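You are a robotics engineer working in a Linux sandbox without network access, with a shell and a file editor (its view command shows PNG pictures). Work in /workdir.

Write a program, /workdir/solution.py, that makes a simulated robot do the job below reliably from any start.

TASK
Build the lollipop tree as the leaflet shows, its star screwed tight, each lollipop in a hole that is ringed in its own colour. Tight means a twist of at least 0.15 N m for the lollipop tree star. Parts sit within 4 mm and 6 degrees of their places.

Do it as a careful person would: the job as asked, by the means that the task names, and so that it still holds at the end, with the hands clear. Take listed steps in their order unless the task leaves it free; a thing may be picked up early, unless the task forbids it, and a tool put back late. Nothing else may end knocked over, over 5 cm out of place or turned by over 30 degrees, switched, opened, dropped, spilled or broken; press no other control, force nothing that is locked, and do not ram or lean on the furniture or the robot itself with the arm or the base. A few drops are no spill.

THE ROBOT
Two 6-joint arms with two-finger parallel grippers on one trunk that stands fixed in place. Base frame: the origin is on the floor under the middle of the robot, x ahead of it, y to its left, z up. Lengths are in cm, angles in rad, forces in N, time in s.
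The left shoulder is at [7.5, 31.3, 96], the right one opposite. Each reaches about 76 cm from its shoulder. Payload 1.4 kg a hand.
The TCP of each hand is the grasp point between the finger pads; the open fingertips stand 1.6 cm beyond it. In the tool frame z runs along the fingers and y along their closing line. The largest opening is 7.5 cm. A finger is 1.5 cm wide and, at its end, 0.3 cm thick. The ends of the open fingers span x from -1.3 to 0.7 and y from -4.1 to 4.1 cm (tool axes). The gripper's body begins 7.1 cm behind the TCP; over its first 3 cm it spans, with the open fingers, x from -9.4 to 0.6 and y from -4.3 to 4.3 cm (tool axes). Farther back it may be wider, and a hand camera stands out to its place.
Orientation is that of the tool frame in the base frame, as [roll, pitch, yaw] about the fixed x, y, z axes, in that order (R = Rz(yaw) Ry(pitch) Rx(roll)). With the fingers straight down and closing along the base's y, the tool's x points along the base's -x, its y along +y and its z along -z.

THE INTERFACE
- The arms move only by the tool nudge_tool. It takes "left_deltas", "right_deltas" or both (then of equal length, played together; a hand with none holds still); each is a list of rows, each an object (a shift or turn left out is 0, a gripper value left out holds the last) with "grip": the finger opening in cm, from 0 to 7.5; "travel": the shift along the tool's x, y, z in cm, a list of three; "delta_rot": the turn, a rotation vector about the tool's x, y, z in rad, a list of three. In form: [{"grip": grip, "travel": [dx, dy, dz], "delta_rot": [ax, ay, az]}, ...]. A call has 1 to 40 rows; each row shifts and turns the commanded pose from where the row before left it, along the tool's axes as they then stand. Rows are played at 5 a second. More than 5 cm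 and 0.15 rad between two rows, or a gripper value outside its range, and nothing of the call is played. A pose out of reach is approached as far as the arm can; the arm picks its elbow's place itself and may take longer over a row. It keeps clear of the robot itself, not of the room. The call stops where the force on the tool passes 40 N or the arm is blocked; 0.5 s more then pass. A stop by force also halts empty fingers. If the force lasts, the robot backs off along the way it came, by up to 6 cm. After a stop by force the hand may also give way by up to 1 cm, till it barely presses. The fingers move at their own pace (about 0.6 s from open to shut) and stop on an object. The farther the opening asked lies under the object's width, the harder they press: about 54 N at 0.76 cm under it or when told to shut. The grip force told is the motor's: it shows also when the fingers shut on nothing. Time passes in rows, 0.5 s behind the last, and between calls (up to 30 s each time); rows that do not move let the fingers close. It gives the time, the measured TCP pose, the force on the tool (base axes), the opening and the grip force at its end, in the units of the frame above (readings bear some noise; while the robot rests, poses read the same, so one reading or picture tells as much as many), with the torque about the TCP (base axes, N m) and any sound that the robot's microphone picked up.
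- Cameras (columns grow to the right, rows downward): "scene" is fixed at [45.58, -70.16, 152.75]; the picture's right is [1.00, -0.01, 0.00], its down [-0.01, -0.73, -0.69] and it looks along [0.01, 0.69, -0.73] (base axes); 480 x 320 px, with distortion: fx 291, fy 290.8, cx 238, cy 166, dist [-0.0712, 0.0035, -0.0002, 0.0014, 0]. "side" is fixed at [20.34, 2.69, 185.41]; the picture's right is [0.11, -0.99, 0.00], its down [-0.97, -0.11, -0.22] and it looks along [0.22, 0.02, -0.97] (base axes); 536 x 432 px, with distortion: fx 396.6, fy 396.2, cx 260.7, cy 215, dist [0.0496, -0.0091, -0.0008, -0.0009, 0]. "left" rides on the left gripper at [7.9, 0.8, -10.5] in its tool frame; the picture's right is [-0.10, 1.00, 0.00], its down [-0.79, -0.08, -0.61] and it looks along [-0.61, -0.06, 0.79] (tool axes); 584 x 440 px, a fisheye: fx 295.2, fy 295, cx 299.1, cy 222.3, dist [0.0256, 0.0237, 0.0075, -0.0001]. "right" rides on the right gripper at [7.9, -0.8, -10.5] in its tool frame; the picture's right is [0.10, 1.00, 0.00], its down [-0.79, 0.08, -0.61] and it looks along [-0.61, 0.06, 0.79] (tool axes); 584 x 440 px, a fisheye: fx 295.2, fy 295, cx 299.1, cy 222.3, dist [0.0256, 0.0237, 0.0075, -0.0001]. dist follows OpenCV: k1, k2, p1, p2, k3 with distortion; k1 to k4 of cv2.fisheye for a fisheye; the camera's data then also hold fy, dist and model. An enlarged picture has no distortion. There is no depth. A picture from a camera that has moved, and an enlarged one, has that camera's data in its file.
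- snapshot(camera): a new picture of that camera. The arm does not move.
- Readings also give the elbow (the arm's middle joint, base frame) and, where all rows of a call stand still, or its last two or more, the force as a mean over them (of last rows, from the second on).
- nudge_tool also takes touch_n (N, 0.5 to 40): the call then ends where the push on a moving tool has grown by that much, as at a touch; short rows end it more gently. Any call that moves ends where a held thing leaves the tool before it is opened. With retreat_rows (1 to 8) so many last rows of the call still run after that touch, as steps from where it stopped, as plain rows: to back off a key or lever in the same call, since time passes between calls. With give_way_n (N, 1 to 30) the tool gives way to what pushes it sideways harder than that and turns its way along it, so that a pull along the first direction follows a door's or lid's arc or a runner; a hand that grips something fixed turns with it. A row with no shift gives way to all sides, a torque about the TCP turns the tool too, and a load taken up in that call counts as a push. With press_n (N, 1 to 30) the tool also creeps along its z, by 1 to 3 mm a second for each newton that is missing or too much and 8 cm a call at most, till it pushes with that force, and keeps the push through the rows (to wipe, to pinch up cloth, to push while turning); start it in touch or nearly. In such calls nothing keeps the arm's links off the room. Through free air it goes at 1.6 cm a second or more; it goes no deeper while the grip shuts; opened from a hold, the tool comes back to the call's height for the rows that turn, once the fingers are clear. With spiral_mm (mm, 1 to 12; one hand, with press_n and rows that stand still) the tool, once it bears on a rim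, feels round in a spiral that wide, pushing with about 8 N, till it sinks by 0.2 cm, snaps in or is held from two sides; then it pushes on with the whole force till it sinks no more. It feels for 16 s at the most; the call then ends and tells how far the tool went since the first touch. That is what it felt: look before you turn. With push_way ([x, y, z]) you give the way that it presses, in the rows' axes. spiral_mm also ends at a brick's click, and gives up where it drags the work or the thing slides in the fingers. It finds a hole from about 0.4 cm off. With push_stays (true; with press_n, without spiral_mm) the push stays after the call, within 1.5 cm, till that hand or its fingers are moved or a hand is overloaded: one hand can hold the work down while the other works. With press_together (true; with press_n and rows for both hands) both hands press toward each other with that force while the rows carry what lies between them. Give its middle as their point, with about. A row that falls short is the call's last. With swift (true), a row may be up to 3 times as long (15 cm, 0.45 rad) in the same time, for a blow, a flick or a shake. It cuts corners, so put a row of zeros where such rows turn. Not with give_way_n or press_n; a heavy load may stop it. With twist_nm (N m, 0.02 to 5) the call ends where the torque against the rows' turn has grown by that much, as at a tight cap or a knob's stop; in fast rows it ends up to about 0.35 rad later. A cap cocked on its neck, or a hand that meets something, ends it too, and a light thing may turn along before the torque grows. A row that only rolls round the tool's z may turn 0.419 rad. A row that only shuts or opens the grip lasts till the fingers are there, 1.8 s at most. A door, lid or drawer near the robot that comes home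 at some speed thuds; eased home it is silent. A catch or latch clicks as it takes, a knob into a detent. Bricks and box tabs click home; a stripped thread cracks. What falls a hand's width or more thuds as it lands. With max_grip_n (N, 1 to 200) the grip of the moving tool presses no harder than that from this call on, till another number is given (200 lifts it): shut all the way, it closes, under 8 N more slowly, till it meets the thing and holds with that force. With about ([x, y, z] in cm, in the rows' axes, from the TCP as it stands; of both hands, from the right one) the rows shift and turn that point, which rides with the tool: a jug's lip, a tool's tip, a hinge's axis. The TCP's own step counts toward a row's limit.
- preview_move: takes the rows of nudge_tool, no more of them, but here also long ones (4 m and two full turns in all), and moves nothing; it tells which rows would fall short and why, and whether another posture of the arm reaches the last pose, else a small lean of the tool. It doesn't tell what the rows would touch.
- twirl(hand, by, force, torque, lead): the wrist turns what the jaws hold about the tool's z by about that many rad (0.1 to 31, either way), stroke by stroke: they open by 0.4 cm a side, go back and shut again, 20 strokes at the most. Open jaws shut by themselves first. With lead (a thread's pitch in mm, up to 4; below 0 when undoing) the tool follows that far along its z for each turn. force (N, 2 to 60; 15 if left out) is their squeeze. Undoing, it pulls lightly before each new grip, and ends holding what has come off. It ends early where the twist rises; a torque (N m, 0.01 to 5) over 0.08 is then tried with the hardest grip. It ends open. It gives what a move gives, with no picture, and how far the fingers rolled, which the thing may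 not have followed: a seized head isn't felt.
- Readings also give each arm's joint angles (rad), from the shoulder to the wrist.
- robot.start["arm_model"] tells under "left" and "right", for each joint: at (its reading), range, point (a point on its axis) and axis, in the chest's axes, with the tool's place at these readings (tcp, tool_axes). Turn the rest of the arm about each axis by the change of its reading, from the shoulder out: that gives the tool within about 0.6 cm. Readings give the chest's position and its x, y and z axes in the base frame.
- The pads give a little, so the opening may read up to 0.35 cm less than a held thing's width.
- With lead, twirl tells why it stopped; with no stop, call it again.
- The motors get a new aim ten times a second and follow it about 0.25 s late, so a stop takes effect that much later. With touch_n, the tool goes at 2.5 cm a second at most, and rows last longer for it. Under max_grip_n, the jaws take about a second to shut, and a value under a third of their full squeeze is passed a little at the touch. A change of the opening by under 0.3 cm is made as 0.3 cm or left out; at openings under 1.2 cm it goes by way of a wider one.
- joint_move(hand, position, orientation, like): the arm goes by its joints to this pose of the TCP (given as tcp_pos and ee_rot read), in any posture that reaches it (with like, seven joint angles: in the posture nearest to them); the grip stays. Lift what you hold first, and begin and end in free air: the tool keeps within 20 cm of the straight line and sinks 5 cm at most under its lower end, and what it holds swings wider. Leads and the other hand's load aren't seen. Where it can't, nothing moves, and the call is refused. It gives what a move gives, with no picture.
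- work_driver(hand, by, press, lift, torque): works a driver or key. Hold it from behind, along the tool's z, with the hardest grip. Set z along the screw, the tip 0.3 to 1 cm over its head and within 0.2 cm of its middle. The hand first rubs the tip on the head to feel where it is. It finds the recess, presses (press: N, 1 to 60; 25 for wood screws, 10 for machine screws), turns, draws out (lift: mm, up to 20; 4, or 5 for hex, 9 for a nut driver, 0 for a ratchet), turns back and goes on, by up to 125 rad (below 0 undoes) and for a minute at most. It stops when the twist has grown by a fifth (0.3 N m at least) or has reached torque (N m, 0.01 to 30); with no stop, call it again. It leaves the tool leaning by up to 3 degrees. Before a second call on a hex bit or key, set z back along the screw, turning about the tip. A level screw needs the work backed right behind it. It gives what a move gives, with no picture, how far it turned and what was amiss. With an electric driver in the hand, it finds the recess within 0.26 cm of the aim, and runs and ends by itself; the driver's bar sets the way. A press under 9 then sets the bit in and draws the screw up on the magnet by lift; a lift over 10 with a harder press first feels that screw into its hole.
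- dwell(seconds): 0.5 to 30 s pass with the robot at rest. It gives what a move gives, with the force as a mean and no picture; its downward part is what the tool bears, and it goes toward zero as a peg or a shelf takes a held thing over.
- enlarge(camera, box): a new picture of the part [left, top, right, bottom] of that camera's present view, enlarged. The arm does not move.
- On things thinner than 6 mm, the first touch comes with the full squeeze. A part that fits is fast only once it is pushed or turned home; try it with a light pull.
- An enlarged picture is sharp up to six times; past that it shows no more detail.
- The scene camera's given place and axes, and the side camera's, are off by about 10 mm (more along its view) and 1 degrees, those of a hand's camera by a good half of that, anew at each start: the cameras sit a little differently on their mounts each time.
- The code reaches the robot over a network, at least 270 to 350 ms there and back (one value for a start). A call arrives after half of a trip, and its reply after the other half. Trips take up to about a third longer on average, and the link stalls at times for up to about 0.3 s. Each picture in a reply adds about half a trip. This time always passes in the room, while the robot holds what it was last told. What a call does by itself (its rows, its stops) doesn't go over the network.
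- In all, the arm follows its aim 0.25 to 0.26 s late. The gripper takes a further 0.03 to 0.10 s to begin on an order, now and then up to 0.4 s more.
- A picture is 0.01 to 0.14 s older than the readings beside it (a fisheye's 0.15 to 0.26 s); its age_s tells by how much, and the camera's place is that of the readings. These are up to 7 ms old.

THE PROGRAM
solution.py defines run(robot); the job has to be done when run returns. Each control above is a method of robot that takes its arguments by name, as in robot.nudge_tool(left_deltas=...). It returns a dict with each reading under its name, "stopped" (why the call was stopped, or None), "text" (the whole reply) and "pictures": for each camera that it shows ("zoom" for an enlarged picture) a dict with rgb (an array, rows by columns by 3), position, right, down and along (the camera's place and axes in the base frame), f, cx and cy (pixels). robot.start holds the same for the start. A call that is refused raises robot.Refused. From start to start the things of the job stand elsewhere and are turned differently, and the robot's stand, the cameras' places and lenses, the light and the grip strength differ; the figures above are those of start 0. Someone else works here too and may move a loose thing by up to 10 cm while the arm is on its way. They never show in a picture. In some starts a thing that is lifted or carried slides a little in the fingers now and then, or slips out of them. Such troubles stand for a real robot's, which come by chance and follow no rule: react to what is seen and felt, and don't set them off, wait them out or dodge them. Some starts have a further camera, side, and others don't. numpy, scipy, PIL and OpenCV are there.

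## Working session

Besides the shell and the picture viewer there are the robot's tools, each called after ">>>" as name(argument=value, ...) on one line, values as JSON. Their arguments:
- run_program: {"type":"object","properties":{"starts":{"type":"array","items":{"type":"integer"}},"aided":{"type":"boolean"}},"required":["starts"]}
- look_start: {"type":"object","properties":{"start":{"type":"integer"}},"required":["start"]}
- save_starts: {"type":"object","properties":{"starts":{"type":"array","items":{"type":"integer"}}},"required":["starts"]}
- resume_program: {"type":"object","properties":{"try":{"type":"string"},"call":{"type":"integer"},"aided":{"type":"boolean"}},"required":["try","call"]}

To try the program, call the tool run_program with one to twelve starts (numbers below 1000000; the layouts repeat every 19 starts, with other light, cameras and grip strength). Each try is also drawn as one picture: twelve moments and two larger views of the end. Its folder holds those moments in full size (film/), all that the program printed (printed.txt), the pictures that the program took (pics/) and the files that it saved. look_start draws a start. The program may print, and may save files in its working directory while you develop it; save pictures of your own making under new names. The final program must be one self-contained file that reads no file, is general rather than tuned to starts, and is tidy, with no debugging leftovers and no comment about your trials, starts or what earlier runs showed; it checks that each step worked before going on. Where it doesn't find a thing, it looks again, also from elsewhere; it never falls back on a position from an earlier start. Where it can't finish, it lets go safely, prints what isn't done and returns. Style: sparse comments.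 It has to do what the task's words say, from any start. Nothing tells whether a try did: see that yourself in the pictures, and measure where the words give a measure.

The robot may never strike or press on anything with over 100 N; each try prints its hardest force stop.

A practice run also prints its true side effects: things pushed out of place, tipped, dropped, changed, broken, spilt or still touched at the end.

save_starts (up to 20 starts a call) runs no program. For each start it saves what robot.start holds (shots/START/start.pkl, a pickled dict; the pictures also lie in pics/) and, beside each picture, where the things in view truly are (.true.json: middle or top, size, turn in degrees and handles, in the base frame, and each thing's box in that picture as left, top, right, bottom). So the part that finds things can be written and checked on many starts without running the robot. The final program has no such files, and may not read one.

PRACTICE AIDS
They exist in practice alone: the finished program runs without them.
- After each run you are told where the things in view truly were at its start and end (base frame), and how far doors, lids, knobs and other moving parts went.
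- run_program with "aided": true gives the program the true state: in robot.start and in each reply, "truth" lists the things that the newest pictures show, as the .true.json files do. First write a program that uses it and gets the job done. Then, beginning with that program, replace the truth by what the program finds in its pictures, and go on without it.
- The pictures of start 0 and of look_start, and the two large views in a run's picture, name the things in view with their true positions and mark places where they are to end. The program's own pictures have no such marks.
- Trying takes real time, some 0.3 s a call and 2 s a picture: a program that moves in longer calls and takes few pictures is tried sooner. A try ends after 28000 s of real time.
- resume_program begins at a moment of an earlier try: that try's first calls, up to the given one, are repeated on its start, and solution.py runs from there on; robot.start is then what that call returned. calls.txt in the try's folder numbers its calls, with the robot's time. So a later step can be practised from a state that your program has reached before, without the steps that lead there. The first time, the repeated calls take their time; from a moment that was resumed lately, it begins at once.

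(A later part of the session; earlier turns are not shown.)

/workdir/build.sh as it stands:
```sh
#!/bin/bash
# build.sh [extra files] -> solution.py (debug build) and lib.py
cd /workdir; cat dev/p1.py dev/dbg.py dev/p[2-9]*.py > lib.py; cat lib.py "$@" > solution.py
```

```bash
cd /workdir; cat dev/p8.py dev/p8a.py dev/p9.py dev/e8.py dev/e9.py
```

```text
# ---------------------------------------------------------------- joining

class Joint:
    """Leads an arm's load to a mouth: a hole's rim or a peg's top, with z up."""

    def __init__(self, arm, mouth):
        self.arm, self.thing = arm, arm.load
        self.entry = pose(ENTRY[self.thing.kind] * Z)
        self.bias = at(arm.bias)
        self.face(mouth)

    def face(self, mouth):
        M = inv(mouth) @ self.thing.T
        yaw = np.arctan2(M[1, 0] - M[0, 1], M[0, 0] + M[1, 1])
        self.mouth = mouth @ turn(Z, yaw - wrap(yaw, PI / 2) * (SYMMETRY[self.thing.kind] == 4))

    @property
    def tip(self):
        return at(inv(self.mouth) @ self.thing.T @ self.entry)

    def tool(self, point, tilt=0 * Z):
        return self.mouth @ pose(point) @ turn(tilt) @ inv(self.entry) @ self.arm.hold

    def move(self, point, tilt=0 * Z, speed=2.5, **options):
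        self.arm.slide(pose(self.bias) @ self.tool(point, tilt), speed, **options)
        LOG('      to', np.array(point), 'tip', self.tip, 'tilt', np.degrees(rotvec(inv(self.mouth) @ self.thing.T)), 'F', self.arm.force)  #D
        return self.tip

    def correct(self, miss, share):
        self.bias = self.bias - share * self.mouth[:3, :3] @ miss

    def hover(self, point, tilt=0 * Z, within=0.12, tries=3):
        for _ in range(tries):
            miss = self.move(point, tilt) - point
            if norm(miss[:2]) < within and abs(miss[2]) < 0.25:
                break
            self.correct(miss, 0.6)

    def drop_in(self, offset):
        """Tries to slip the load's tip in by lowering it straight."""
        for _ in range(3):
            self.hover(offset + 0.4 * Z, tries=2)
            tip = self.move(offset - 0.8 * Z, speed=1.5)
            if tip[2] < -0.4:
                return True
            self.correct((tip - offset) * [1, 1, 0], 0.5)
        return False

    def dip(self, corner):
        return np.cross(Z, unit(corner)) * (0.18 if self.thing.kind == 'trunk' else -0.15)

    def corner_in(self, corner, offset):
        """Dips one corner of a square joint in, slides it home along the diagonal and straightens up."""
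        tilt = self.dip(corner)
        self.hover(offset - 0.25 * corner + 0.85 * Z, tilt, 0.15, 2)
        self.move(offset - 0.25 * corner - 0.5 * Z, tilt, 1.5)
        self.move(offset + 0.45 * corner - 0.7 * Z, tilt, 1.2)
        self.move(offset + 0.1 * corner - 1.2 * Z, speed=1.5)
        return self.tip[2] < -0.55

    def push_home(self):
        """Pushes the load down, rocking it if it sticks."""
        depth = SUNK[self.thing.kind]
        for tilt in [0 * Z, *circle(4, 0.035), 0 * Z]:
            tip = self.move(-(depth + 0.9) * Z, tilt)
            if tip[2] < 0.4 - depth:
                self.move([*tip[:2], tip[2] - 0.2])
                return True
        return False


class Fitter(Hands):
    def marks(self, upper):
        """What can be seen of the tree's base or of its upper part, in the base's frame."""
        if not upper:
            return ring_pieces(BASE_HOLES, self.ring_colours)
        return ring_pieces(TIER_HOLES + BODY * Z, ['pink'] * 4) + [('steel', tube(0.3, ROD - 0.9, ROD, 12))]

    def line_up(self, joint, mouth, height):
        """Hovers over a mouth, given in the base's frame, and measures both the load and the tree."""
        arm, upper = joint.arm, mouth[2] > 0 and joint.thing.kind != 'tier'
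        joint.move(height * Z, speed=4)
        marks = self.marks(upper)
        near = np.array([points.mean(0) for _, points in marks])
        view = self.sight(arm, joint.thing, carry(self.base, near[norm((near - mouth)[:, :2]) < 9.5]), 1.5)
        before = arm.hold
        self.check_hold(arm, view)
        if norm(rotvec(inv(before) @ arm.hold)) > 0.2:
            raise Trouble(f'the {joint.thing.name} has turned in the hand')
        spread = [0.25, 0.25, 0.12, 0.025, 0.025, 0.05] if upper else [0.25, 0.25, 0.12, 0.008, 0.008, 0.015]
        tree, quality = fit([view], marks, self.base, spread, pivot=pose(mouth * [1, 1, 0]))
        LOG('   tree', carry(tree, [mouth])[0] - carry(self.base, [mouth])[0], np.degrees(rotvec(tree @ inv(self.base))), 'q', quality); SHOT(view, 'tree', (marks, tree), (arm.load.pieces, arm.load.T))  #D
        if quality < 0.2:
            raise Shifted('the tree is not where it was')
        joint.face(tree @ pose(mouth))

    def enter(self, joint, mouth, offset):
        """Tries once to push the load home."""
        arm, kind = joint.arm, joint.thing.kind
        lead = (ROD - SHAFT) * (kind == 'tier')
        self.line_up(joint, mouth, lead + 0.9)
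        if SYMMETRY[kind] == 4:
            if lead:
                joint.hover((lead + 0.5) * Z)
            corners = brick([-1, 1], [-1, 1], [0])
            tools = np.array([joint.tool(0 * Z, joint.dip(corner)) for corner in corners])
            cost = self.trial(arm, tools, [(0 * Z, 0, arm.width), (Z, 0, arm.width)], [joint.thing])
            entered = joint.corner_in(corners[np.argmin(cost + self.random.uniform(0, 0.5, 4))], offset)
        else:
            entered = joint.drop_in(offset)
        return entered and (kind == 'star' or joint.push_home())

    def seat(self, arm, mouth, T):
        """Joins the load, still held, to the tree; T is the tool's pose when it is home."""
        thing = arm.load
        self.park(self.other(arm))
        self.go(arm, arm.ik(pose(RISE[thing.kind] * Z) @ T))
        joint = Joint(arm, self.base @ pose(mouth))
        try:
            for offset in [0 * Z, 0 * Z, *self.random.permutation(circle(3, 0.2, start=self.random.uniform(0, PI)))]:
                if self.enter(joint, mouth, offset):
                    return joint
            raise Trouble(f'the {thing.name} does not go in')
        except Trouble:
            arm.slide(pose(max(RISE[thing.kind] - SUNK[thing.kind] - joint.tip[2], 0.5) * Z) @ arm.fk(arm.aim))
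            raise

    def leave(self, joint):
        """Lets go of a part that is home and sees that it stays there."""
        arm, thing = joint.arm, joint.thing
        self.let_go(arm, 0.8)
        thing.T = home = joint.mouth @ pose(-(SUNK[thing.kind] + ENTRY[thing.kind]) * Z)
        seen = self.spot(arm, thing, [], pieces=thing.pieces[:2] if thing.kind == 'lollipop' else None)
        off = thing.middle - carry(home, [MIDDLE[thing.kind] * Z])[0]
        LOG('   left', off, axis(thing.T), TRUTH(arm.robot, thing), arm.robot.clock)  #D
        if not seen or norm(off) > 1.3:
            raise Lost(thing)


# ---------------------------------------------------------------- the star

PLATE = [g for g in GRASPS['star'] if g.zone == 'plate' and g.finish < NEVER]
NOTCH = 2 * PI / NOTCHES
TIGHT = 0.27


class Turner(Fitter):
    def best_stroke(self, star):
        """Arm, grasp, its pose on the star and the number of notches for the next clockwise stroke."""
        T = star.T @ spins(NOTCHES)[:, None] @ np.array([g.G for g in PLATE])
        stages = [(0 * Z, 0, 2.7), (0 * Z, 2.5, 4), (0 * Z, BACK, 5)]
        reach = sweeps(np.array([self.trial(arm, T, stages, [star]) for arm in self.arms]))
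        onward = reach.max((0, 2))
        onward = np.maximum(onward, np.roll(onward, NOTCHES // 2))
        options = [(n + 0.8 * min(onward[spin - n + d] for d in (-1, 0, 1)) - 2 * PLATE[k].finish, a, k, spin, n)
                   for a, k, spin in itertools.product((0, 1), range(len(PLATE)), (0, NOTCHES // 2)) for n in range(1, reach[a, spin, k] + 1)]
        if not options:
            raise Trouble('the star is out of reach')
        _, a, k, spin, n = max(options)
        return self.arms[a], PLATE[k], spins(NOTCHES)[spin] @ PLATE[k].G, n

    def stroke(self, arm, notches):
        """Turns the held star clockwise and lets it go; gives the twist beyond the arm's friction if that is tight, else 0."""
        star = arm.load
        start = pose(-0.2 * Z) @ arm.bias @ star.T
        turned, firm = 0.0, []
        while turned < notches - 0.1 and len(firm) < 6 and (len(firm) < 2 or np.mean(firm[-2:]) < TIGHT):
            steps = turned + np.linspace(0, 0.4 if firm else min(3, notches - turned), 2 if firm else 4)[1:]
            path = arm.ik(start @ turn(Z, -steps * NOTCH) @ arm.hold)
            if leeway(path).min() < 0:
                break
            arm.play(list(path), **({} if firm else {'twist_nm': 0.18}))
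            turned = steps[-1] if not arm.stopped else max(turned + 0.3, -rotvec(inv(start) @ star.T)[2] / NOTCH)
            net = arm.torque[2] - np.median(arm.idle_twist)
            firm = firm + [net] if net > 0.15 or (arm.stopped and not firm) else []
            LOG('      turn', turned * 7.5, 'w', arm.width, 'M', arm.torque[2], 'net', net) if firm else 0  #D
            if not firm:
                arm.idle_twist.append(arm.torque[2])
        self.let_go(arm, 1.8)
        twist_felt = np.mean(firm[-2:]) if len(firm) > 1 else 0
        return twist_felt if twist_felt >= TIGHT or len(firm) == 6 else 0

    def tighten(self, star):
        """Screws the star down, the hands taking turns."""
        for _ in range(40):
            arm, grasp, G, notches = self.best_stroke(star)
            self.park(self.other(arm))
            self.go(arm, arm.ik(star.T @ G @ pose(-BACK * Z)), 4.0)
            if not self.spot(arm, star, [], 2):
                raise Lost(star)
            LOG('stroke', arm.name, notches, at(inv(self.base) @ star.T), arm.robot.clock)  #D
            arm.slide(arm.bias @ star.T @ G, 6)
            if self.close(arm, star, grasp, G, 4.0) and self.stroke(arm, notches):
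                return
        raise Trouble('the star does not get tight')

    def screw(self, arm):
        """Starts the star, which the arm holds on the rod, on its thread and screws it tight."""
        star = arm.load
        T = star.T @ turn(Z, -np.arange(1, 13) * NOTCH) @ arm.hold
        self.stroke(arm, np.cumprod(self.trial(arm, T, [(0 * Z, 0, arm.width + 1.8), (0 * Z, 5, arm.width + 1.8)], [star]) < 4).sum())
        self.tighten(star)


# ---------------------------------------------------------------- the job

class Slot:
    """A place on the tree: what belongs there, its mouth in the base's frame, and the thing that fills it."""

    def __init__(self, label, mouth):
        self.label, self.mouth, self.thing = label, mouth, None
        self.kind = 'lollipop' if label in SWEETS else label
        self.home = pose(mouth - (SUNK[self.kind] + ENTRY[self.kind]) * Z)


class Job(Turner):
    def __init__(self, robot):
        super().__init__(robot)
        self.refused, self.slots, self.last_seen = robot.Refused, [], {}

    def build(self):
        self.survey()
        self.assemble()

    def assemble(self):
        core = [Slot('trunk', 0 * Z), Slot('tier', SHAFT * Z), Slot('bead', ROD * Z), Slot('star', ROD * Z)]
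        lower = sorted(map(Slot, self.ring_colours, BASE_HOLES), key=lambda slot: -slot.mouth[0])
        upper = sorted([Slot('pink', hole + BODY * Z) for hole in TIER_HOLES], key=lambda slot: -slot.mouth[0])
        self.slots = core + lower + upper
        for slot in core:
            if not any(self.fill(slot) for _ in range(2)):
                return
        self.refind_base()
        for _ in range(2):
            for group in lower, upper:
                for limit in 18, NEVER, NEVER:
                    for slot in group:
                        self.fill(slot, limit)
            self.inspect(lower + upper)
            if all(slot.thing for slot in self.slots):
                return

    def fill(self, slot, limit=NEVER):
        """Fills a slot, unless picking a thing for it costs more than the limit."""
        thing = None
        for _ in range(0 if slot.thing else 5):
            try:
                place = self.base @ slot.home
                if not (thing and thing.holder):
                    loose = self.loose(slot.label)
                    outlook = self.outlook(loose[0], [place]) if loose else None
                    costs = [self.best_pick(t, outlook)[0] for t in loose]
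                    if min(costs, default=NEVER) >= limit:
                        break
                    thing = loose[np.argmin(costs)]
                self.mount(thing, slot, self.bring(thing, place, outlook))
                break
            except (Trouble, self.refused) as trouble:
                self.recover(trouble)
        self.empty_hands()
        LOG('FILLED' if slot.thing else 'OPEN', slot.label, slot.mouth, self.arms[0].robot.clock); SAVE(f'at{CALLS[0]}', (self,))  #D
        return bool(slot.thing)

    def mount(self, thing, slot, T):
        arm = thing.holder
        joint = self.seat(arm, slot.mouth, T)
        if thing.kind == 'star':
            self.screw(arm)
        else:
            self.leave(joint)
            thing.T = self.base @ slot.home
        slot.thing, thing.placed = thing, True

    def recover(self, trouble):
        LOG('TROUBLE', repr(trouble))  #D
        try:
            if isinstance(trouble, Lost):
                self.forget(trouble.thing)
            elif isinstance(trouble, Shifted):
                self.refind_base()
        except (Trouble, self.refused) as further:
            LOG('FURTHER', repr(further))  #D
            pass

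    def forget(self, thing):
        arm = thing.holder
        if arm and arm.width > EMPTY:
            self.set_aside(arm)
        elif arm:
            arm.load, thing.holder = None, None
        self.last_seen[thing.label] = thing.middle, thing.failures
        self.things.remove(thing)

    def empty_hands(self):
        for arm in self.arms:
            for _ in range(3):
                try:
                    if arm.load:
                        self.set_aside(arm)
                except (Trouble, self.refused) as trouble:
                    self.recover(trouble)

    def loose(self, label):
        """The things with this label that are still to be placed; missing ones are looked for."""
        known = lambda: [t for t in self.things if t.label == label]
        middle, failures = self.last_seen.pop(label, (None, []))
        areas = [(pose([*middle[:2], self.floor + 2]), 10, 4)] if middle is not None else []
        sides = sorted((-1, 1), key=lambda side: -side * (middle[1] if areas else 1))
        areas += [(self.mat @ pose([3, 24 * side, 2]), 22, 8) for side in sides]
        views = []
        for centre, half, count in areas:
            if len(known()) >= WANTED[label]:
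                break
            arm = self.arms[int(centre[1, 3] < self.base[1, 3])]
            self.park(self.other(arm))
            self.cover(arm, level_grid(centre, (-min(half, 18), min(half, 18) + 1), (-half, half + 1), 2.5).reshape(-1, 3), count, views)
            for thing in self.find(label, list(views)):
                LOG('   found', thing.name, at(thing.T), axis(thing.T))  #D
                if len(known()) < WANTED[label] and all(norm(thing.middle - t.middle) > 2 for t in known()) and not self.on_tree(thing):
                    thing.failures = failures
                    self.things.append(thing)
        return [t for t in known() if not t.placed]

    def on_tree(self, thing):
        return any(solid.distance(thing.middle) < 0.6 for t in self.things if t.placed for solid in solids_of(t))

    def refind_base(self):
        """Finds the base anew from its rings; what is on it moves along."""
        views = []
        for arm in self.arms:
            self.park(self.other(arm))
            self.cover(arm, carry(self.base, BASE_HOLES), 2, views, 32)
        marks = [(view.on_level(px, self.base[2, 3]), hole) for view in views for px, hue, _ in ring_marks(view, 31) if view.ray(px)[2] < -0.4
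                 for hole, colour in zip(BASE_HOLES, self.ring_colours) if hue[colour] < min(hue.values()) + 0.1]
        if len(marks) < 12:
            raise Trouble('the base is not in sight')
        points, holes = map(np.array, zip(*marks))
        turns = pose(R=self.base[:3, :3]) @ turn(Z, np.arange(-1.55, 1.55, 0.03))
        middles = points - carry(turns, holes)
        votes = np.array([np.maximum(0.8 - cdist(m, m), 0).sum(1) for m in middles])
        k, n = np.unravel_index(votes.argmax(), votes.shape)
        base, count = fit_rings(views, pose(middles[k, n]) @ turns[k], BASE_HOLES, [1, 1, 0.05, 0.002, 0.002, 0.1], (1.0, 0.6, 0.4))
        LOG('   base', at(inv(self.base) @ base), np.degrees(rotvec(inv(self.base) @ base)), count)  #D
        if count < 6:
            raise Trouble('the base is not in sight')
        for thing in self.things:
            if thing.placed:
                thing.T = base @ inv(self.base) @ thing.T
        self.base = base

    def inspect(self, slots):
        """Looks the lollipops over and opens the slots of those that are gone."""
        views, filled = [], [slot for slot in slots if slot.thing]
        for arm in self.arms * 2:
            unseen = [at(slot.thing.T) for slot in filled if len(slot.thing.showing(views)) < 2]
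            if unseen:
                self.park(self.other(arm))
                self.cover(arm, np.array(unseen), 2, views)
        for slot in filled:
            if len(slot.thing.showing(views)) < 2:
                LOG('GONE', slot.label, slot.mouth)  #D
                self.forget(slot.thing)
                slot.thing = None

    def withdraw(self):
        self.empty_hands()
        for arm in self.arms * 2:
            try:
                self.park(arm, strict=False)
            except (Trouble, self.refused):
                pass
        missing = [slot.label for slot in self.slots if not slot.thing]
        print('Not done:', ', '.join(missing) or 'the whole tree') if missing or not self.slots else print('The lollipop tree is built.')
def run(robot):
    t=REVIVE(f'/workdir/st/{SET(robot)}.pkl',robot,Job);t.refused,t.slots,t.last_seen=robot.Refused,[],{}
    t.stand=Room(robot).stand
    try: t.assemble()
    finally: t.withdraw()
def SET(robot): return int(os.getcwd().split('start')[-1])%19


def run(robot):
    robot = Spy(robot)  #D
    job = Job(robot)
    try:
        job.build()
    except (Trouble, robot.Refused) as trouble:
        print('Stopped:', trouble)
    job.withdraw()
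```

```bash
cd /workdir; ./build.sh dev/e9.py; python -c "import solution"
```

```text
(no output)
```

>>> run_program(starts=[4,1,3,5], aided=true)

```text
start 4: the program ran to its end; ended at 3975 s after 2381 calls; force stops 0; side effects: none; picture: runs/028_start4/film.png
truly, at the start (base frame, cm): lollipop tree trunk middle [38.0, 20.0, 83.0], turned -90.0 degrees; lollipop tree upper tier middle [36.7, 30.1, 76.4], turned 99.0 degrees; lollipop tree bead middle [38.0, -16.0, 76.2], turned -90.0 degrees; red ball lollipop middle [70.7, 32.7, 74.9], turned 162.0 degrees; orange ball lollipop middle [56.6, -22.4, 79.3], turned -90.0 degrees; green ball lollipop middle [49.4, -28.6, 79.3], turned -90.0 degrees; blue ball lollipop middle [60.5, 43.4, 75.3], turned 99.0 degrees; purple ball lollipop middle [54.7, -39.7, 76.2], turned -109.0 degrees; red ball lollipop middle [61.2, 24.0, 75.3], turned 131.0 degrees; orange ball lollipop middle [41.6, 43.4, 75.3], turned -160.0 degrees; green ball lollipop middle [60.8, -39.1, 76.2], turned -118.0 degrees; blue ball lollipop middle [56.6, 26.4, 79.3], turned -90.0 degrees; purple ball lollipop middle [47.5, 40.8, 76.2], turned 49.0 degrees; pink ball lollipop middle [49.6, -16.5, 79.3], turned -90.0 degrees; pink ball lollipop middle [53.9, 44.7, 76.2], turned -24.0 degrees; pink ball lollipop middle [56.4, -16.4, 79.3], turned -90.0 degrees
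truly, at the end (base frame, cm): lollipop tree trunk middle [48.5, 2.0, 83.6], turned -87.0 degrees; lollipop tree upper tier middle [48.5, 1.9, 86.5], turned -176.0 degrees; lollipop tree bead middle [48.5, 2.0, 89.4], turned -155.0 degrees; red ball lollipop middle [64.2, -0.2, 77.7], turned -23.0 degrees; orange ball lollipop middle [56.1, -3.1, 80.0], turned -59.0 degrees; green ball lollipop middle [50.9, -6.7, 80.0], turned -49.0 degrees; blue ball lollipop middle [46.0, -6.9, 80.0], turned -41.0 degrees; purple ball lollipop middle [55.5, 6.6, 80.0], turned -122.0 degrees; red ball lollipop middle [39.4, 1.7, 80.0], turned -172.0 degrees; orange ball lollipop middle [41.5, 6.7, 80.0], turned 59.0 degrees; green ball lollipop middle [46.1, 10.1, 80.0], turned -145.0 degrees; blue ball lollipop middle [50.9, 10.2, 80.0], turned 74.0 degrees; purple ball lollipop middle [41.4, -2.7, 80.0], turned 83.0 degrees; pink ball lollipop middle [50.9, 5.4, 89.7], turned -64.0 degrees; pink ball lollipop middle [45.7, -1.3, 89.7], turned 107.0 degrees; pink ball lollipop middle [45.2, 5.2, 89.7], turned -80.0 degrees
Not done: red

start 1: the program crashed; ended at 2530 s after 1468 calls; force stops 0; side effects: none; picture: runs/028_start1/film.png
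truly, at the start (base frame, cm): lollipop tree trunk middle [23.0, 31.3, 82.0], turned 64.0 degrees; lollipop tree upper tier middle [32.5, 38.0, 76.4], turned -90.0 degrees; lollipop tree bead middle [33.0, -11.0, 76.2], turned -90.0 degrees; red ball lollipop middle [47.7, 42.3, 76.2], turned -8.0 degrees; orange ball lollipop middle [51.6, -17.4, 79.3], turned -90.0 degrees; green ball lollipop middle [44.4, -23.6, 79.3], turned -90.0 degrees; blue ball lollipop middle [39.5, 25.4, 76.2], turned 0.0 degrees; purple ball lollipop middle [38.2, -32.6, 76.2], turned 22.0 degrees; red ball lollipop middle [69.5, 17.5, 74.9], turned 8.0 degrees; orange ball lollipop middle [42.1, 38.7, 76.2], turned 166.0 degrees; green ball lollipop middle [51.6, -29.4, 79.3], turned -90.0 degrees; blue ball lollipop middle [34.6, 48.2, 75.3], turned -178.0 degrees; purple ball lollipop middle [41.4, 49.4, 76.2], turned -76.0 degrees; pink ball lollipop middle [54.2, -36.4, 75.3], turned 85.0 degrees; pink ball lollipop middle [49.1, 47.6, 76.2], turned -118.0 degrees; pink ball lollipop middle [51.4, -11.4, 79.3], turned -90.0 degrees
truly, at the end (base frame, cm): lollipop tree trunk middle [43.5, 7.0, 83.6], turned -1.0 degrees; lollipop tree upper tier middle [43.5, 6.9, 86.5], turned 179.0 degrees; lollipop tree bead middle [43.5, 6.9, 89.4], turned -86.0 degrees; red ball lollipop middle [52.7, 6.8, 80.0], turned 33.0 degrees; orange ball lollipop middle [50.6, 2.3, 80.0], turned -25.0 degrees; green ball lollipop middle [35.1, 56.3, 74.9], turned -101.0 degrees; blue ball lollipop middle [45.4, 12.4, 78.1], turned 153.0 degrees; purple ball lollipop middle [50.2, 12.2, 80.0], turned -142.0 degrees; red ball lollipop middle [35.0, 6.9, 80.0], turned -142.0 degrees; orange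 ball lollipop middle [36.5, 12.2, 80.0], turned -25.0 degrees; green ball lollipop middle [49.0, 0.6, 78.5], turned -75.0 degrees; blue ball lollipop middle [33.6, 42.2, 75.8], turned -40.0 degrees; purple ball lollipop middle [35.8, -8.8, 75.8], turned -120.0 degrees; pink ball lollipop middle [54.2, -36.4, 75.3], turned 84.0 degrees; pink ball lollipop middle [49.1, 47.6, 76.2], turned -118.0 degrees; pink ball lollipop middle [51.3, -11.3, 79.3], turned -90.0 degrees
Traceback (most recent call last):
  File "solution.py", line 2186, in run
    job.build()
    ~~~~~~~~~^^
  File "solution.py", line 2029, in build
    self.assemble()
    ~~~~~~~~~~~~~^^
  File "solution.py", line 2044, in assemble
    self.fill(slot, limit)
    ~~~~~~~~~^^^^^^^^^^^^^
  File "solution.py", line 2062, in fill
    self.mount(thing, slot, self.bring(thing, place, outlook))
                            ~~~~~~~~~~^^^^^^^^^^^^^^^^^^^^^^^
  File "solution.py", line 1795, in bring
    cost, T = self.best_setting(arm, place)
              ~~~~~~~~~~~~~~~~~^^^^^^^^^^^^
  File "solution.py", line 1784, in best_setting
    T, cost = (a[0, :, 0] for a in self.settings(arm, arm.load, [arm.hold], arm.width, [place]))
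                                   ~~~~~~~~~~~~~^^^^^^^^^^^^^^^^^^^^^^^^^^^^^^^^^^^^^^^^^^^^^^^
  File "solution.py", line 1548, in settings
    T = np.asarray(places)[:, None, None] @ spins(4 if SYMMETRY[thing.kind] == 4 else NOTCHES)[:, None] @ np.asarray(holds)
                                                                ^^^^^^^^^^
AttributeError: 'NoneType' object has no attribute 'kind'

start 3: the program ran to its end; ended at 1043 s after 505 calls; force stops 0; side effects: wk lolly is still touched; picture: runs/028_start3/film.png
truly, at the start (base frame, cm): lollipop tree trunk middle [33.9, 25.9, 82.9], turned -30.0 degrees; lollipop tree upper tier middle [34.9, 42.2, 76.4], turned 60.0 degrees; lollipop tree bead middle [38.0, -11.0, 76.2], turned -90.0 degrees; red ball lollipop middle [57.3, 46.8, 76.2], turned -114.0 degrees; orange ball lollipop middle [56.6, -17.4, 79.3], turned -90.0 degrees; green ball lollipop middle [44.3, -32.2, 76.2], turned 90.0 degrees; blue ball lollipop middle [42.7, 27.3, 76.2], turned 25.0 degrees; purple ball lollipop middle [56.6, -23.4, 79.3], turned -90.0 degrees; red ball lollipop middle [59.4, 26.6, 76.2], turned 18.0 degrees; orange ball lollipop middle [53.2, 39.0, 76.2], turned 10.0 degrees; green ball lollipop middle [59.5, -32.9, 76.2], turned -15.0 degrees; blue ball lollipop middle [56.6, 31.4, 79.3], turned -90.0 degrees; purple ball lollipop middle [47.3, 51.3, 76.2], turned -50.0 degrees; pink ball lollipop middle [49.6, -11.5, 79.3], turned -90.0 degrees; pink ball lollipop middle [46.8, 42.5, 76.2], turned 72.0 degrees; pink ball lollipop middle [56.4, -11.4, 79.3], turned -90.0 degrees
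truly, at the end (base frame, cm): lollipop tree trunk middle [48.4, 7.0, 83.6], turned -94.0 degrees; lollipop tree upper tier middle [48.4, 7.0, 86.5], turned 87.0 degrees; lollipop tree bead middle [48.3, 6.9, 89.4], turned -44.0 degrees; red ball lollipop middle [39.8, 37.6, 75.8], turned -133.0 degrees; orange ball lollipop middle [56.7, -17.3, 79.3], turned -89.0 degrees; green ball lollipop middle [44.3, -32.2, 76.2], turned 89.0 degrees; blue ball lollipop middle [42.7, 27.3, 76.2], turned 25.0 degrees; purple ball lollipop middle [56.7, -23.3, 79.3], turned -90.0 degrees; red ball lollipop middle [59.4, 26.6, 76.2], turned 18.0 degrees; orange ball lollipop middle [53.2, 39.0, 76.2], turned 10.0 degrees; green ball lollipop middle [59.5, -32.9, 76.2], turned -15.0 degrees; blue ball lollipop middle [56.7, 31.3, 79.3], turned -89.0 degrees; purple ball lollipop middle [22.3, -36.2, 101.3], turned -177.0 degrees; pink ball lollipop middle [49.6, -11.5, 79.3], turned -90.0 degrees; pink ball lollipop middle [46.8, 42.5, 76.2], turned 72.0 degrees; pink ball lollipop middle [56.3, -11.3, 79.3], turned -90.0 degrees
Not done: red, purple, orange, blue, green, green, blue, orange, purple, red, pink, pink, pink, pink

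start 5: the program ran to its end; ended at 117 s after 58 calls; force stops 0; side effects: none; picture: runs/028_start5/film.png
truly, at the start (base frame, cm): lollipop tree trunk middle [65.4, 37.8, 75.5], turned -87.0 degrees; lollipop tree upper tier middle [32.7, 43.0, 76.4], turned 37.0 degrees; lollipop tree bead middle [33.0, -11.0, 76.2], turned -90.0 degrees; red ball lollipop middle [51.4, 43.4, 79.3], turned -90.0 degrees; orange ball lollipop middle [47.0, -32.6, 76.2], turned -90.0 degrees; green ball lollipop middle [31.0, -31.3, 76.2], turned -1.0 degrees; blue ball lollipop middle [37.1, 30.9, 76.2], turned 76.0 degrees; purple ball lollipop middle [52.2, -31.6, 76.2], turned 85.0 degrees; red ball lollipop middle [63.8, 26.7, 75.3], turned 144.0 degrees; orange ball lollipop middle [44.4, 31.4, 79.3], turned -90.0 degrees; green ball lollipop middle [39.6, -31.6, 76.2], turned 136.0 degrees; blue ball lollipop middle [45.8, 43.5, 76.2], turned -140.0 degrees; purple ball lollipop middle [57.5, 25.7, 75.3], turned 98.0 degrees; pink ball lollipop middle [44.6, -11.5, 79.3], turned -90.0 degrees; pink ball lollipop middle [47.8, 48.9, 75.3], turned 169.0 degrees; pink ball lollipop middle [51.4, -11.4, 79.3], turned -90.0 degrees
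truly, at the end (base frame, cm): lollipop tree trunk middle [65.4, 37.8, 75.5], turned -87.0 degrees; lollipop tree upper tier middle [32.7, 43.0, 76.4], turned 37.0 degrees; lollipop tree bead middle [33.0, -11.0, 76.2], turned -90.0 degrees; red ball lollipop middle [51.4, 43.4, 79.3], turned -90.0 degrees; orange ball lollipop middle [47.0, -32.6, 76.2], turned -90.0 degrees; green ball lollipop middle [31.0, -31.3, 76.2], turned -1.0 degrees; blue ball lollipop middle [37.1, 30.9, 76.2], turned 76.0 degrees; purple ball lollipop middle [52.2, -31.6, 76.2], turned 85.0 degrees; red ball lollipop middle [63.8, 26.7, 75.3], turned 144.0 degrees; orange ball lollipop middle [44.4, 31.4, 79.3], turned -90.0 degrees; green ball lollipop middle [39.6, -31.6, 76.2], turned 136.0 degrees; blue ball lollipop middle [45.8, 43.5, 76.2], turned -140.0 degrees; purple ball lollipop middle [57.5, 25.7, 75.3], turned 98.0 degrees; pink ball lollipop middle [44.6, -11.5, 79.3], turned -90.0 degrees; pink ball lollipop middle [47.8, 48.9, 75.3], turned 169.0 degrees; pink ball lollipop middle [51.4, -11.4, 79.3], turned -90.0 degrees
Stopped: the left arm cannot withdraw
Not done: the whole tree
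```

```bash
cd /workdir; grep -E "FILLED|OPEN|TROUBLE|FURTHER|GONE|stop|SOUND" runs/028_start4/log.txt | cut -c1-150
```

```text
99 FILLED trunk [0. 0. 0.] 216.0
126 FILLED tier [ 0.    0.   10.75] 262.1
141 TROUBLE Lost('the bead got lost')
173 FILLED bead [ 0.    0.   14.35] 352.3
399 FILLED star [ 0.    0.   14.35] 806.0
408 OPEN red [8.8 0.  0. ] 824.5
449 FILLED purple [7.12 5.17 0.  ] 901.2
465 TROUBLE Trouble('the right arm cannot go straight on')
469 TROUBLE Shifted('the tree is not where it was')
470    stop right stopped in row 13 (right hand): the arm was blocked; the commanded pose is now the measured one [ 27.5  -37.15 103.08] [-2.5  0.4 -5
470 FURTHER Trouble('the right arm cannot withdraw')
525 TROUBLE Trouble('the orange lollipop does not go in')
579 TROUBLE Trouble('the orange lollipop does not go in')
590 FILLED orange [ 7.12 -5.17  0.  ] 1101.6
658 TROUBLE Trouble('the blue lollipop does not go in')
714 TROUBLE Trouble('the blue lollipop does not go in')
719 TROUBLE Trouble('the blue lollipop has turned in the hand')
735 TROUBLE Trouble('the blue lollipop has turned in the hand')
746 TROUBLE Lost('the blue lollipop got lost')
746 OPEN blue [2.72 8.37 0.  ] 1325.7
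768 FILLED green [ 2.72 -8.37  0.  ] 1362.0
807 FILLED green [-2.72  8.37  0.  ] 1427.2
831 TROUBLE Trouble('the blue lollipop was not passed on')
836 TROUBLE Trouble('the blue lollipop was not passed on')
851 TROUBLE Trouble('the blue lollipop was not passed on')
858 TROUBLE Trouble('the blue lollipop was not passed on')
874 TROUBLE Trouble('the blue lollipop was not passed on')
879 OPEN blue [-2.72 -8.37  0.  ] 1581.0
904 FILLED orange [-7.12  5.17  0.  ] 1625.8
921 TROUBLE Trouble('the right arm finds no way')
993 TROUBLE Trouble('the purple lollipop does not go in')
1050 TROUBLE Trouble('the purple lollipop does not go in')
1071 FILLED purple [-7.12 -5.17  0.  ] 1864.8
1122 FILLED red [-8.8  0.   0. ] 1959.2
1156 TROUBLE Trouble('the red lollipop has turned in the hand')
1193 TROUBLE Lost('the red lollipop got lost')
1275 TROUBLE Lost('the red lollipop got lost')
1320 TROUBLE Trouble('the red lollipop has turned in the hand')
1355 TROUBLE Trouble('the left arm cannot go straight on')
1359 OPEN red [8.8 0.  0. ] 2368.3
1359 FILLED purple [7.12 5.17 0.  ] 2368.3
1359 FILLED orange [ 7.12 -5.17  0.  ] 2368.3
1362 TROUBLE Lost('the blue lollipop got lost')
1426 FILLED blue [2.72 8.37 0.  ] 2487.4
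1426 FILLED green [ 2.72 -8.37  0.  ] 2487.4
1426 FILLED green [-2.72  8.37  0.  ] 2487.4
1527 TROUBLE Trouble('the blue lollipop does not go in')
1580 TROUBLE Trouble('the blue lollipop does not go in')
1636 TROUBLE Trouble('the blue lollipop does not go in')
1691 TROUBLE Trouble('the blue lollipop does not go in')
1734 FILLED blue [-2.72 -8.37  0.  ] 2926.7
1734 FILLED orange [-7.12  5.17  0.  ] 2926.7
1734 FILLED purple [-7.12 -5.17  0.  ] 2926.7
1734 FILLED red [-8.8  0.   0. ] 2926.7
1750 TROUBLE Trouble('the red lollipop has turned in the hand')
1751 TROUBLE Trouble('the left arm cannot go straight on')
1756 TROUBLE Lost('the red lollipop got lost')
1843 TROUBLE Trouble('the red lollipop does not go in')
1860 TROUBLE Lost('the red lollipop got lost')
1864 OPEN red [8.8 0.  0. ] 3135.0
1864 FILLED purple [7.12 5.17 0.  ] 3135.0
1864 FILLED orange [ 7.12 -5.17  0.  ] 3135.0
1864 FILLED blue [2.72 8.37 0.  ] 3135.0
1864 FILLED green [ 2.72 -8.37  0.  ] 3135.0
1864 FILLED green [-2.72  8.37  0.  ] 3135.0
1864 FILLED blue [-2.72 -8.37  0.  ] 3135.0
1864 FILLED orange [-7.12  5.17  0.  ] 3135.0
1864 FILLED purple [-7.12 -5.17  0.  ] 3135.0
1864 FILLED red [-8.8  0.   0. ] 3135.0
1909 FILLED pink [3.25 3.25 9.6 ] 3201.4
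1943 FILLED pink [ 3.25 -3.25  9.6 ] 3250.4
1955    stop right stopped in row 6 (right hand): the held thing left the tool; the commanded pose is now the measured one [ 56.93 -15.98  87.01] [-0.
1955 TROUBLE Lost('the pink lollipop got lost')
1999 FILLED pink [-3.25  3.25  9.6 ] 3345.5
2012    stop left stopped in row 6 (left hand): the held thing left the tool; the commanded pose is now the measured one [55.05 46.97 80.44] [-0.2 -0.
2012 TROUBLE Lost('the pink lollipop got lost')
2088 TROUBLE Trouble('the pink lollipop does not go in')
2145 TROUBLE Trouble('the pink lollipop does not go in')
2202 TROUBLE Trouble('the pink lollipop does not go in')
2245 FILLED pink [-3.25 -3.25  9.6 ] 3693.9
2245 FILLED pink [3.25 3.25 9.6 ] 3693.9
2245 FILLED pink [ 3.25 -3.25  9.6 ] 3693.9
2245 FILLED pink [-3.25  3.25  9.6 ] 3693.9
2245 FILLED pink [-3.25 -3.25  9.6 ] 3693.9
2245 FILLED pink [3.25 3.25 9.6 ] 3693.9
2245 FILLED pink [ 3.25 -3.25  9.6 ] 3693.9
2245 FILLED pink [-3.25  3.25  9.6 ] 3693.9
2245 FILLED pink [-3.25 -3.25  9.6 ] 3693.9
2282 TROUBLE Trouble('the right arm finds no way')
2286 TROUBLE Trouble('the red lollipop was not passed on')
2291 TROUBLE Trouble('the red lollipop was not passed on')
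2298 TROUBLE Trouble('the red lollipop was not passed on')
2305 TROUBLE Trouble('the red lollipop was not passed on')
2310 OPEN red [8.8 0.  0. ] 3831.4
2310 FILLED purple [7.12 5.17 0.  ] 3831.4
2310 FILLED orange [ 7.12 -5.17  0.  ] 3831.4
2310 FILLED blue [2.72 8.37 0.  ] 3831.4
2310 FILLED green [ 2.72 -8.37  0.  ] 3831.4
2310 FILLED green [-2.72  8.37  0.  ] 3831.4
2310 FILLED blue [-2.72 -8.37  0.  ] 3831.4
2310 FILLED orange [-7.12  5.17  0.  ] 3831.4
2310 FILLED purple [-7.12 -5.17  0.  ] 3831.4
2310 FILLED red [-8.8  0.   0. ] 3831.4
2324    SOUND heard thud, thud
2324    stop left stopped in row 23 (left hand): the held thing left the tool; the commanded pose is now the measured one [57.96  3.4  94.01] [13.2 -5
2324 TROUBLE Lost('the red lollipop got lost')
2365 OPEN red [8.8 0.  0. ] 3931.1
2365 FILLED purple [7.12 5.17 0.  ] 3931.1
2365 FILLED orange [ 7.12 -5.17  0.  ] 3931.1
2365 FILLED blue [2.72 8.37 0.  ] 3931.1
2365 FILLED green [ 2.72 -8.37  0.  ] 3931.1
2365 FILLED green [-2.72  8.37  0.  ] 3931.1
2365 FILLED blue [-2.72 -8.37  0.  ] 3931.1
2365 FILLED orange [-7.12  5.17  0.  ] 3931.1
2365 FILLED purple [-7.12 -5.17  0.  ] 3931.1
2365 FILLED red [-8.8  0.   0. ] 3931.1
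2365 OPEN red [8.8 0.  0. ] 3931.1
2365 FILLED purple [7.12 5.17 0.  ] 3931.1
2365 FILLED orange [ 7.12 -5.17  0.  ] 3931.1
2365 FILLED blue [2.72 8.37 0.  ] 3931.1
2365 FILLED green [ 2.72 -8.37  0.  ] 3931.1
2365 FILLED green [-2.72  8.37  0.  ] 3931.1
2365 FILLED blue [-2.72 -8.37  0.  ] 3931.1
2365 FILLED orange [-7.12  5.17  0.  ] 3931.1
2365 FILLED purple [-7.12 -5.17  0.  ] 3931.1
2365 FILLED red [-8.8  0.   0. ] 3931.1
2365 FILLED pink [3.25 3.25 9.6 ] 3931.1
2365 FILLED pink [ 3.25 -3.25  9.6 ] 3931.1
2365 FILLED pink [-3.25  3.25  9.6 ] 3931.1
2365 FILLED pink [-3.25 -3.25  9.6 ] 3931.1
2365 FILLED pink [3.25 3.25 9.6 ] 3931.1
2365 FILLED pink [ 3.25 -3.25  9.6 ] 3931.1
2365 FILLED pink [-3.25  3.25  9.6 ] 3931.1
2365 FILLED pink [-3.25 -3.25  9.6 ] 3931.1
2365 FILLED pink [3.25 3.25 9.6 ] 3931.1
2365 FILLED pink [ 3.25 -3.25  9.6 ] 3931.1
2365 FILLED pink [-3.25  3.25  9.6 ] 3931.1
2365 FILLED pink [-3.25 -3.25  9.6 ] 3931.1
```

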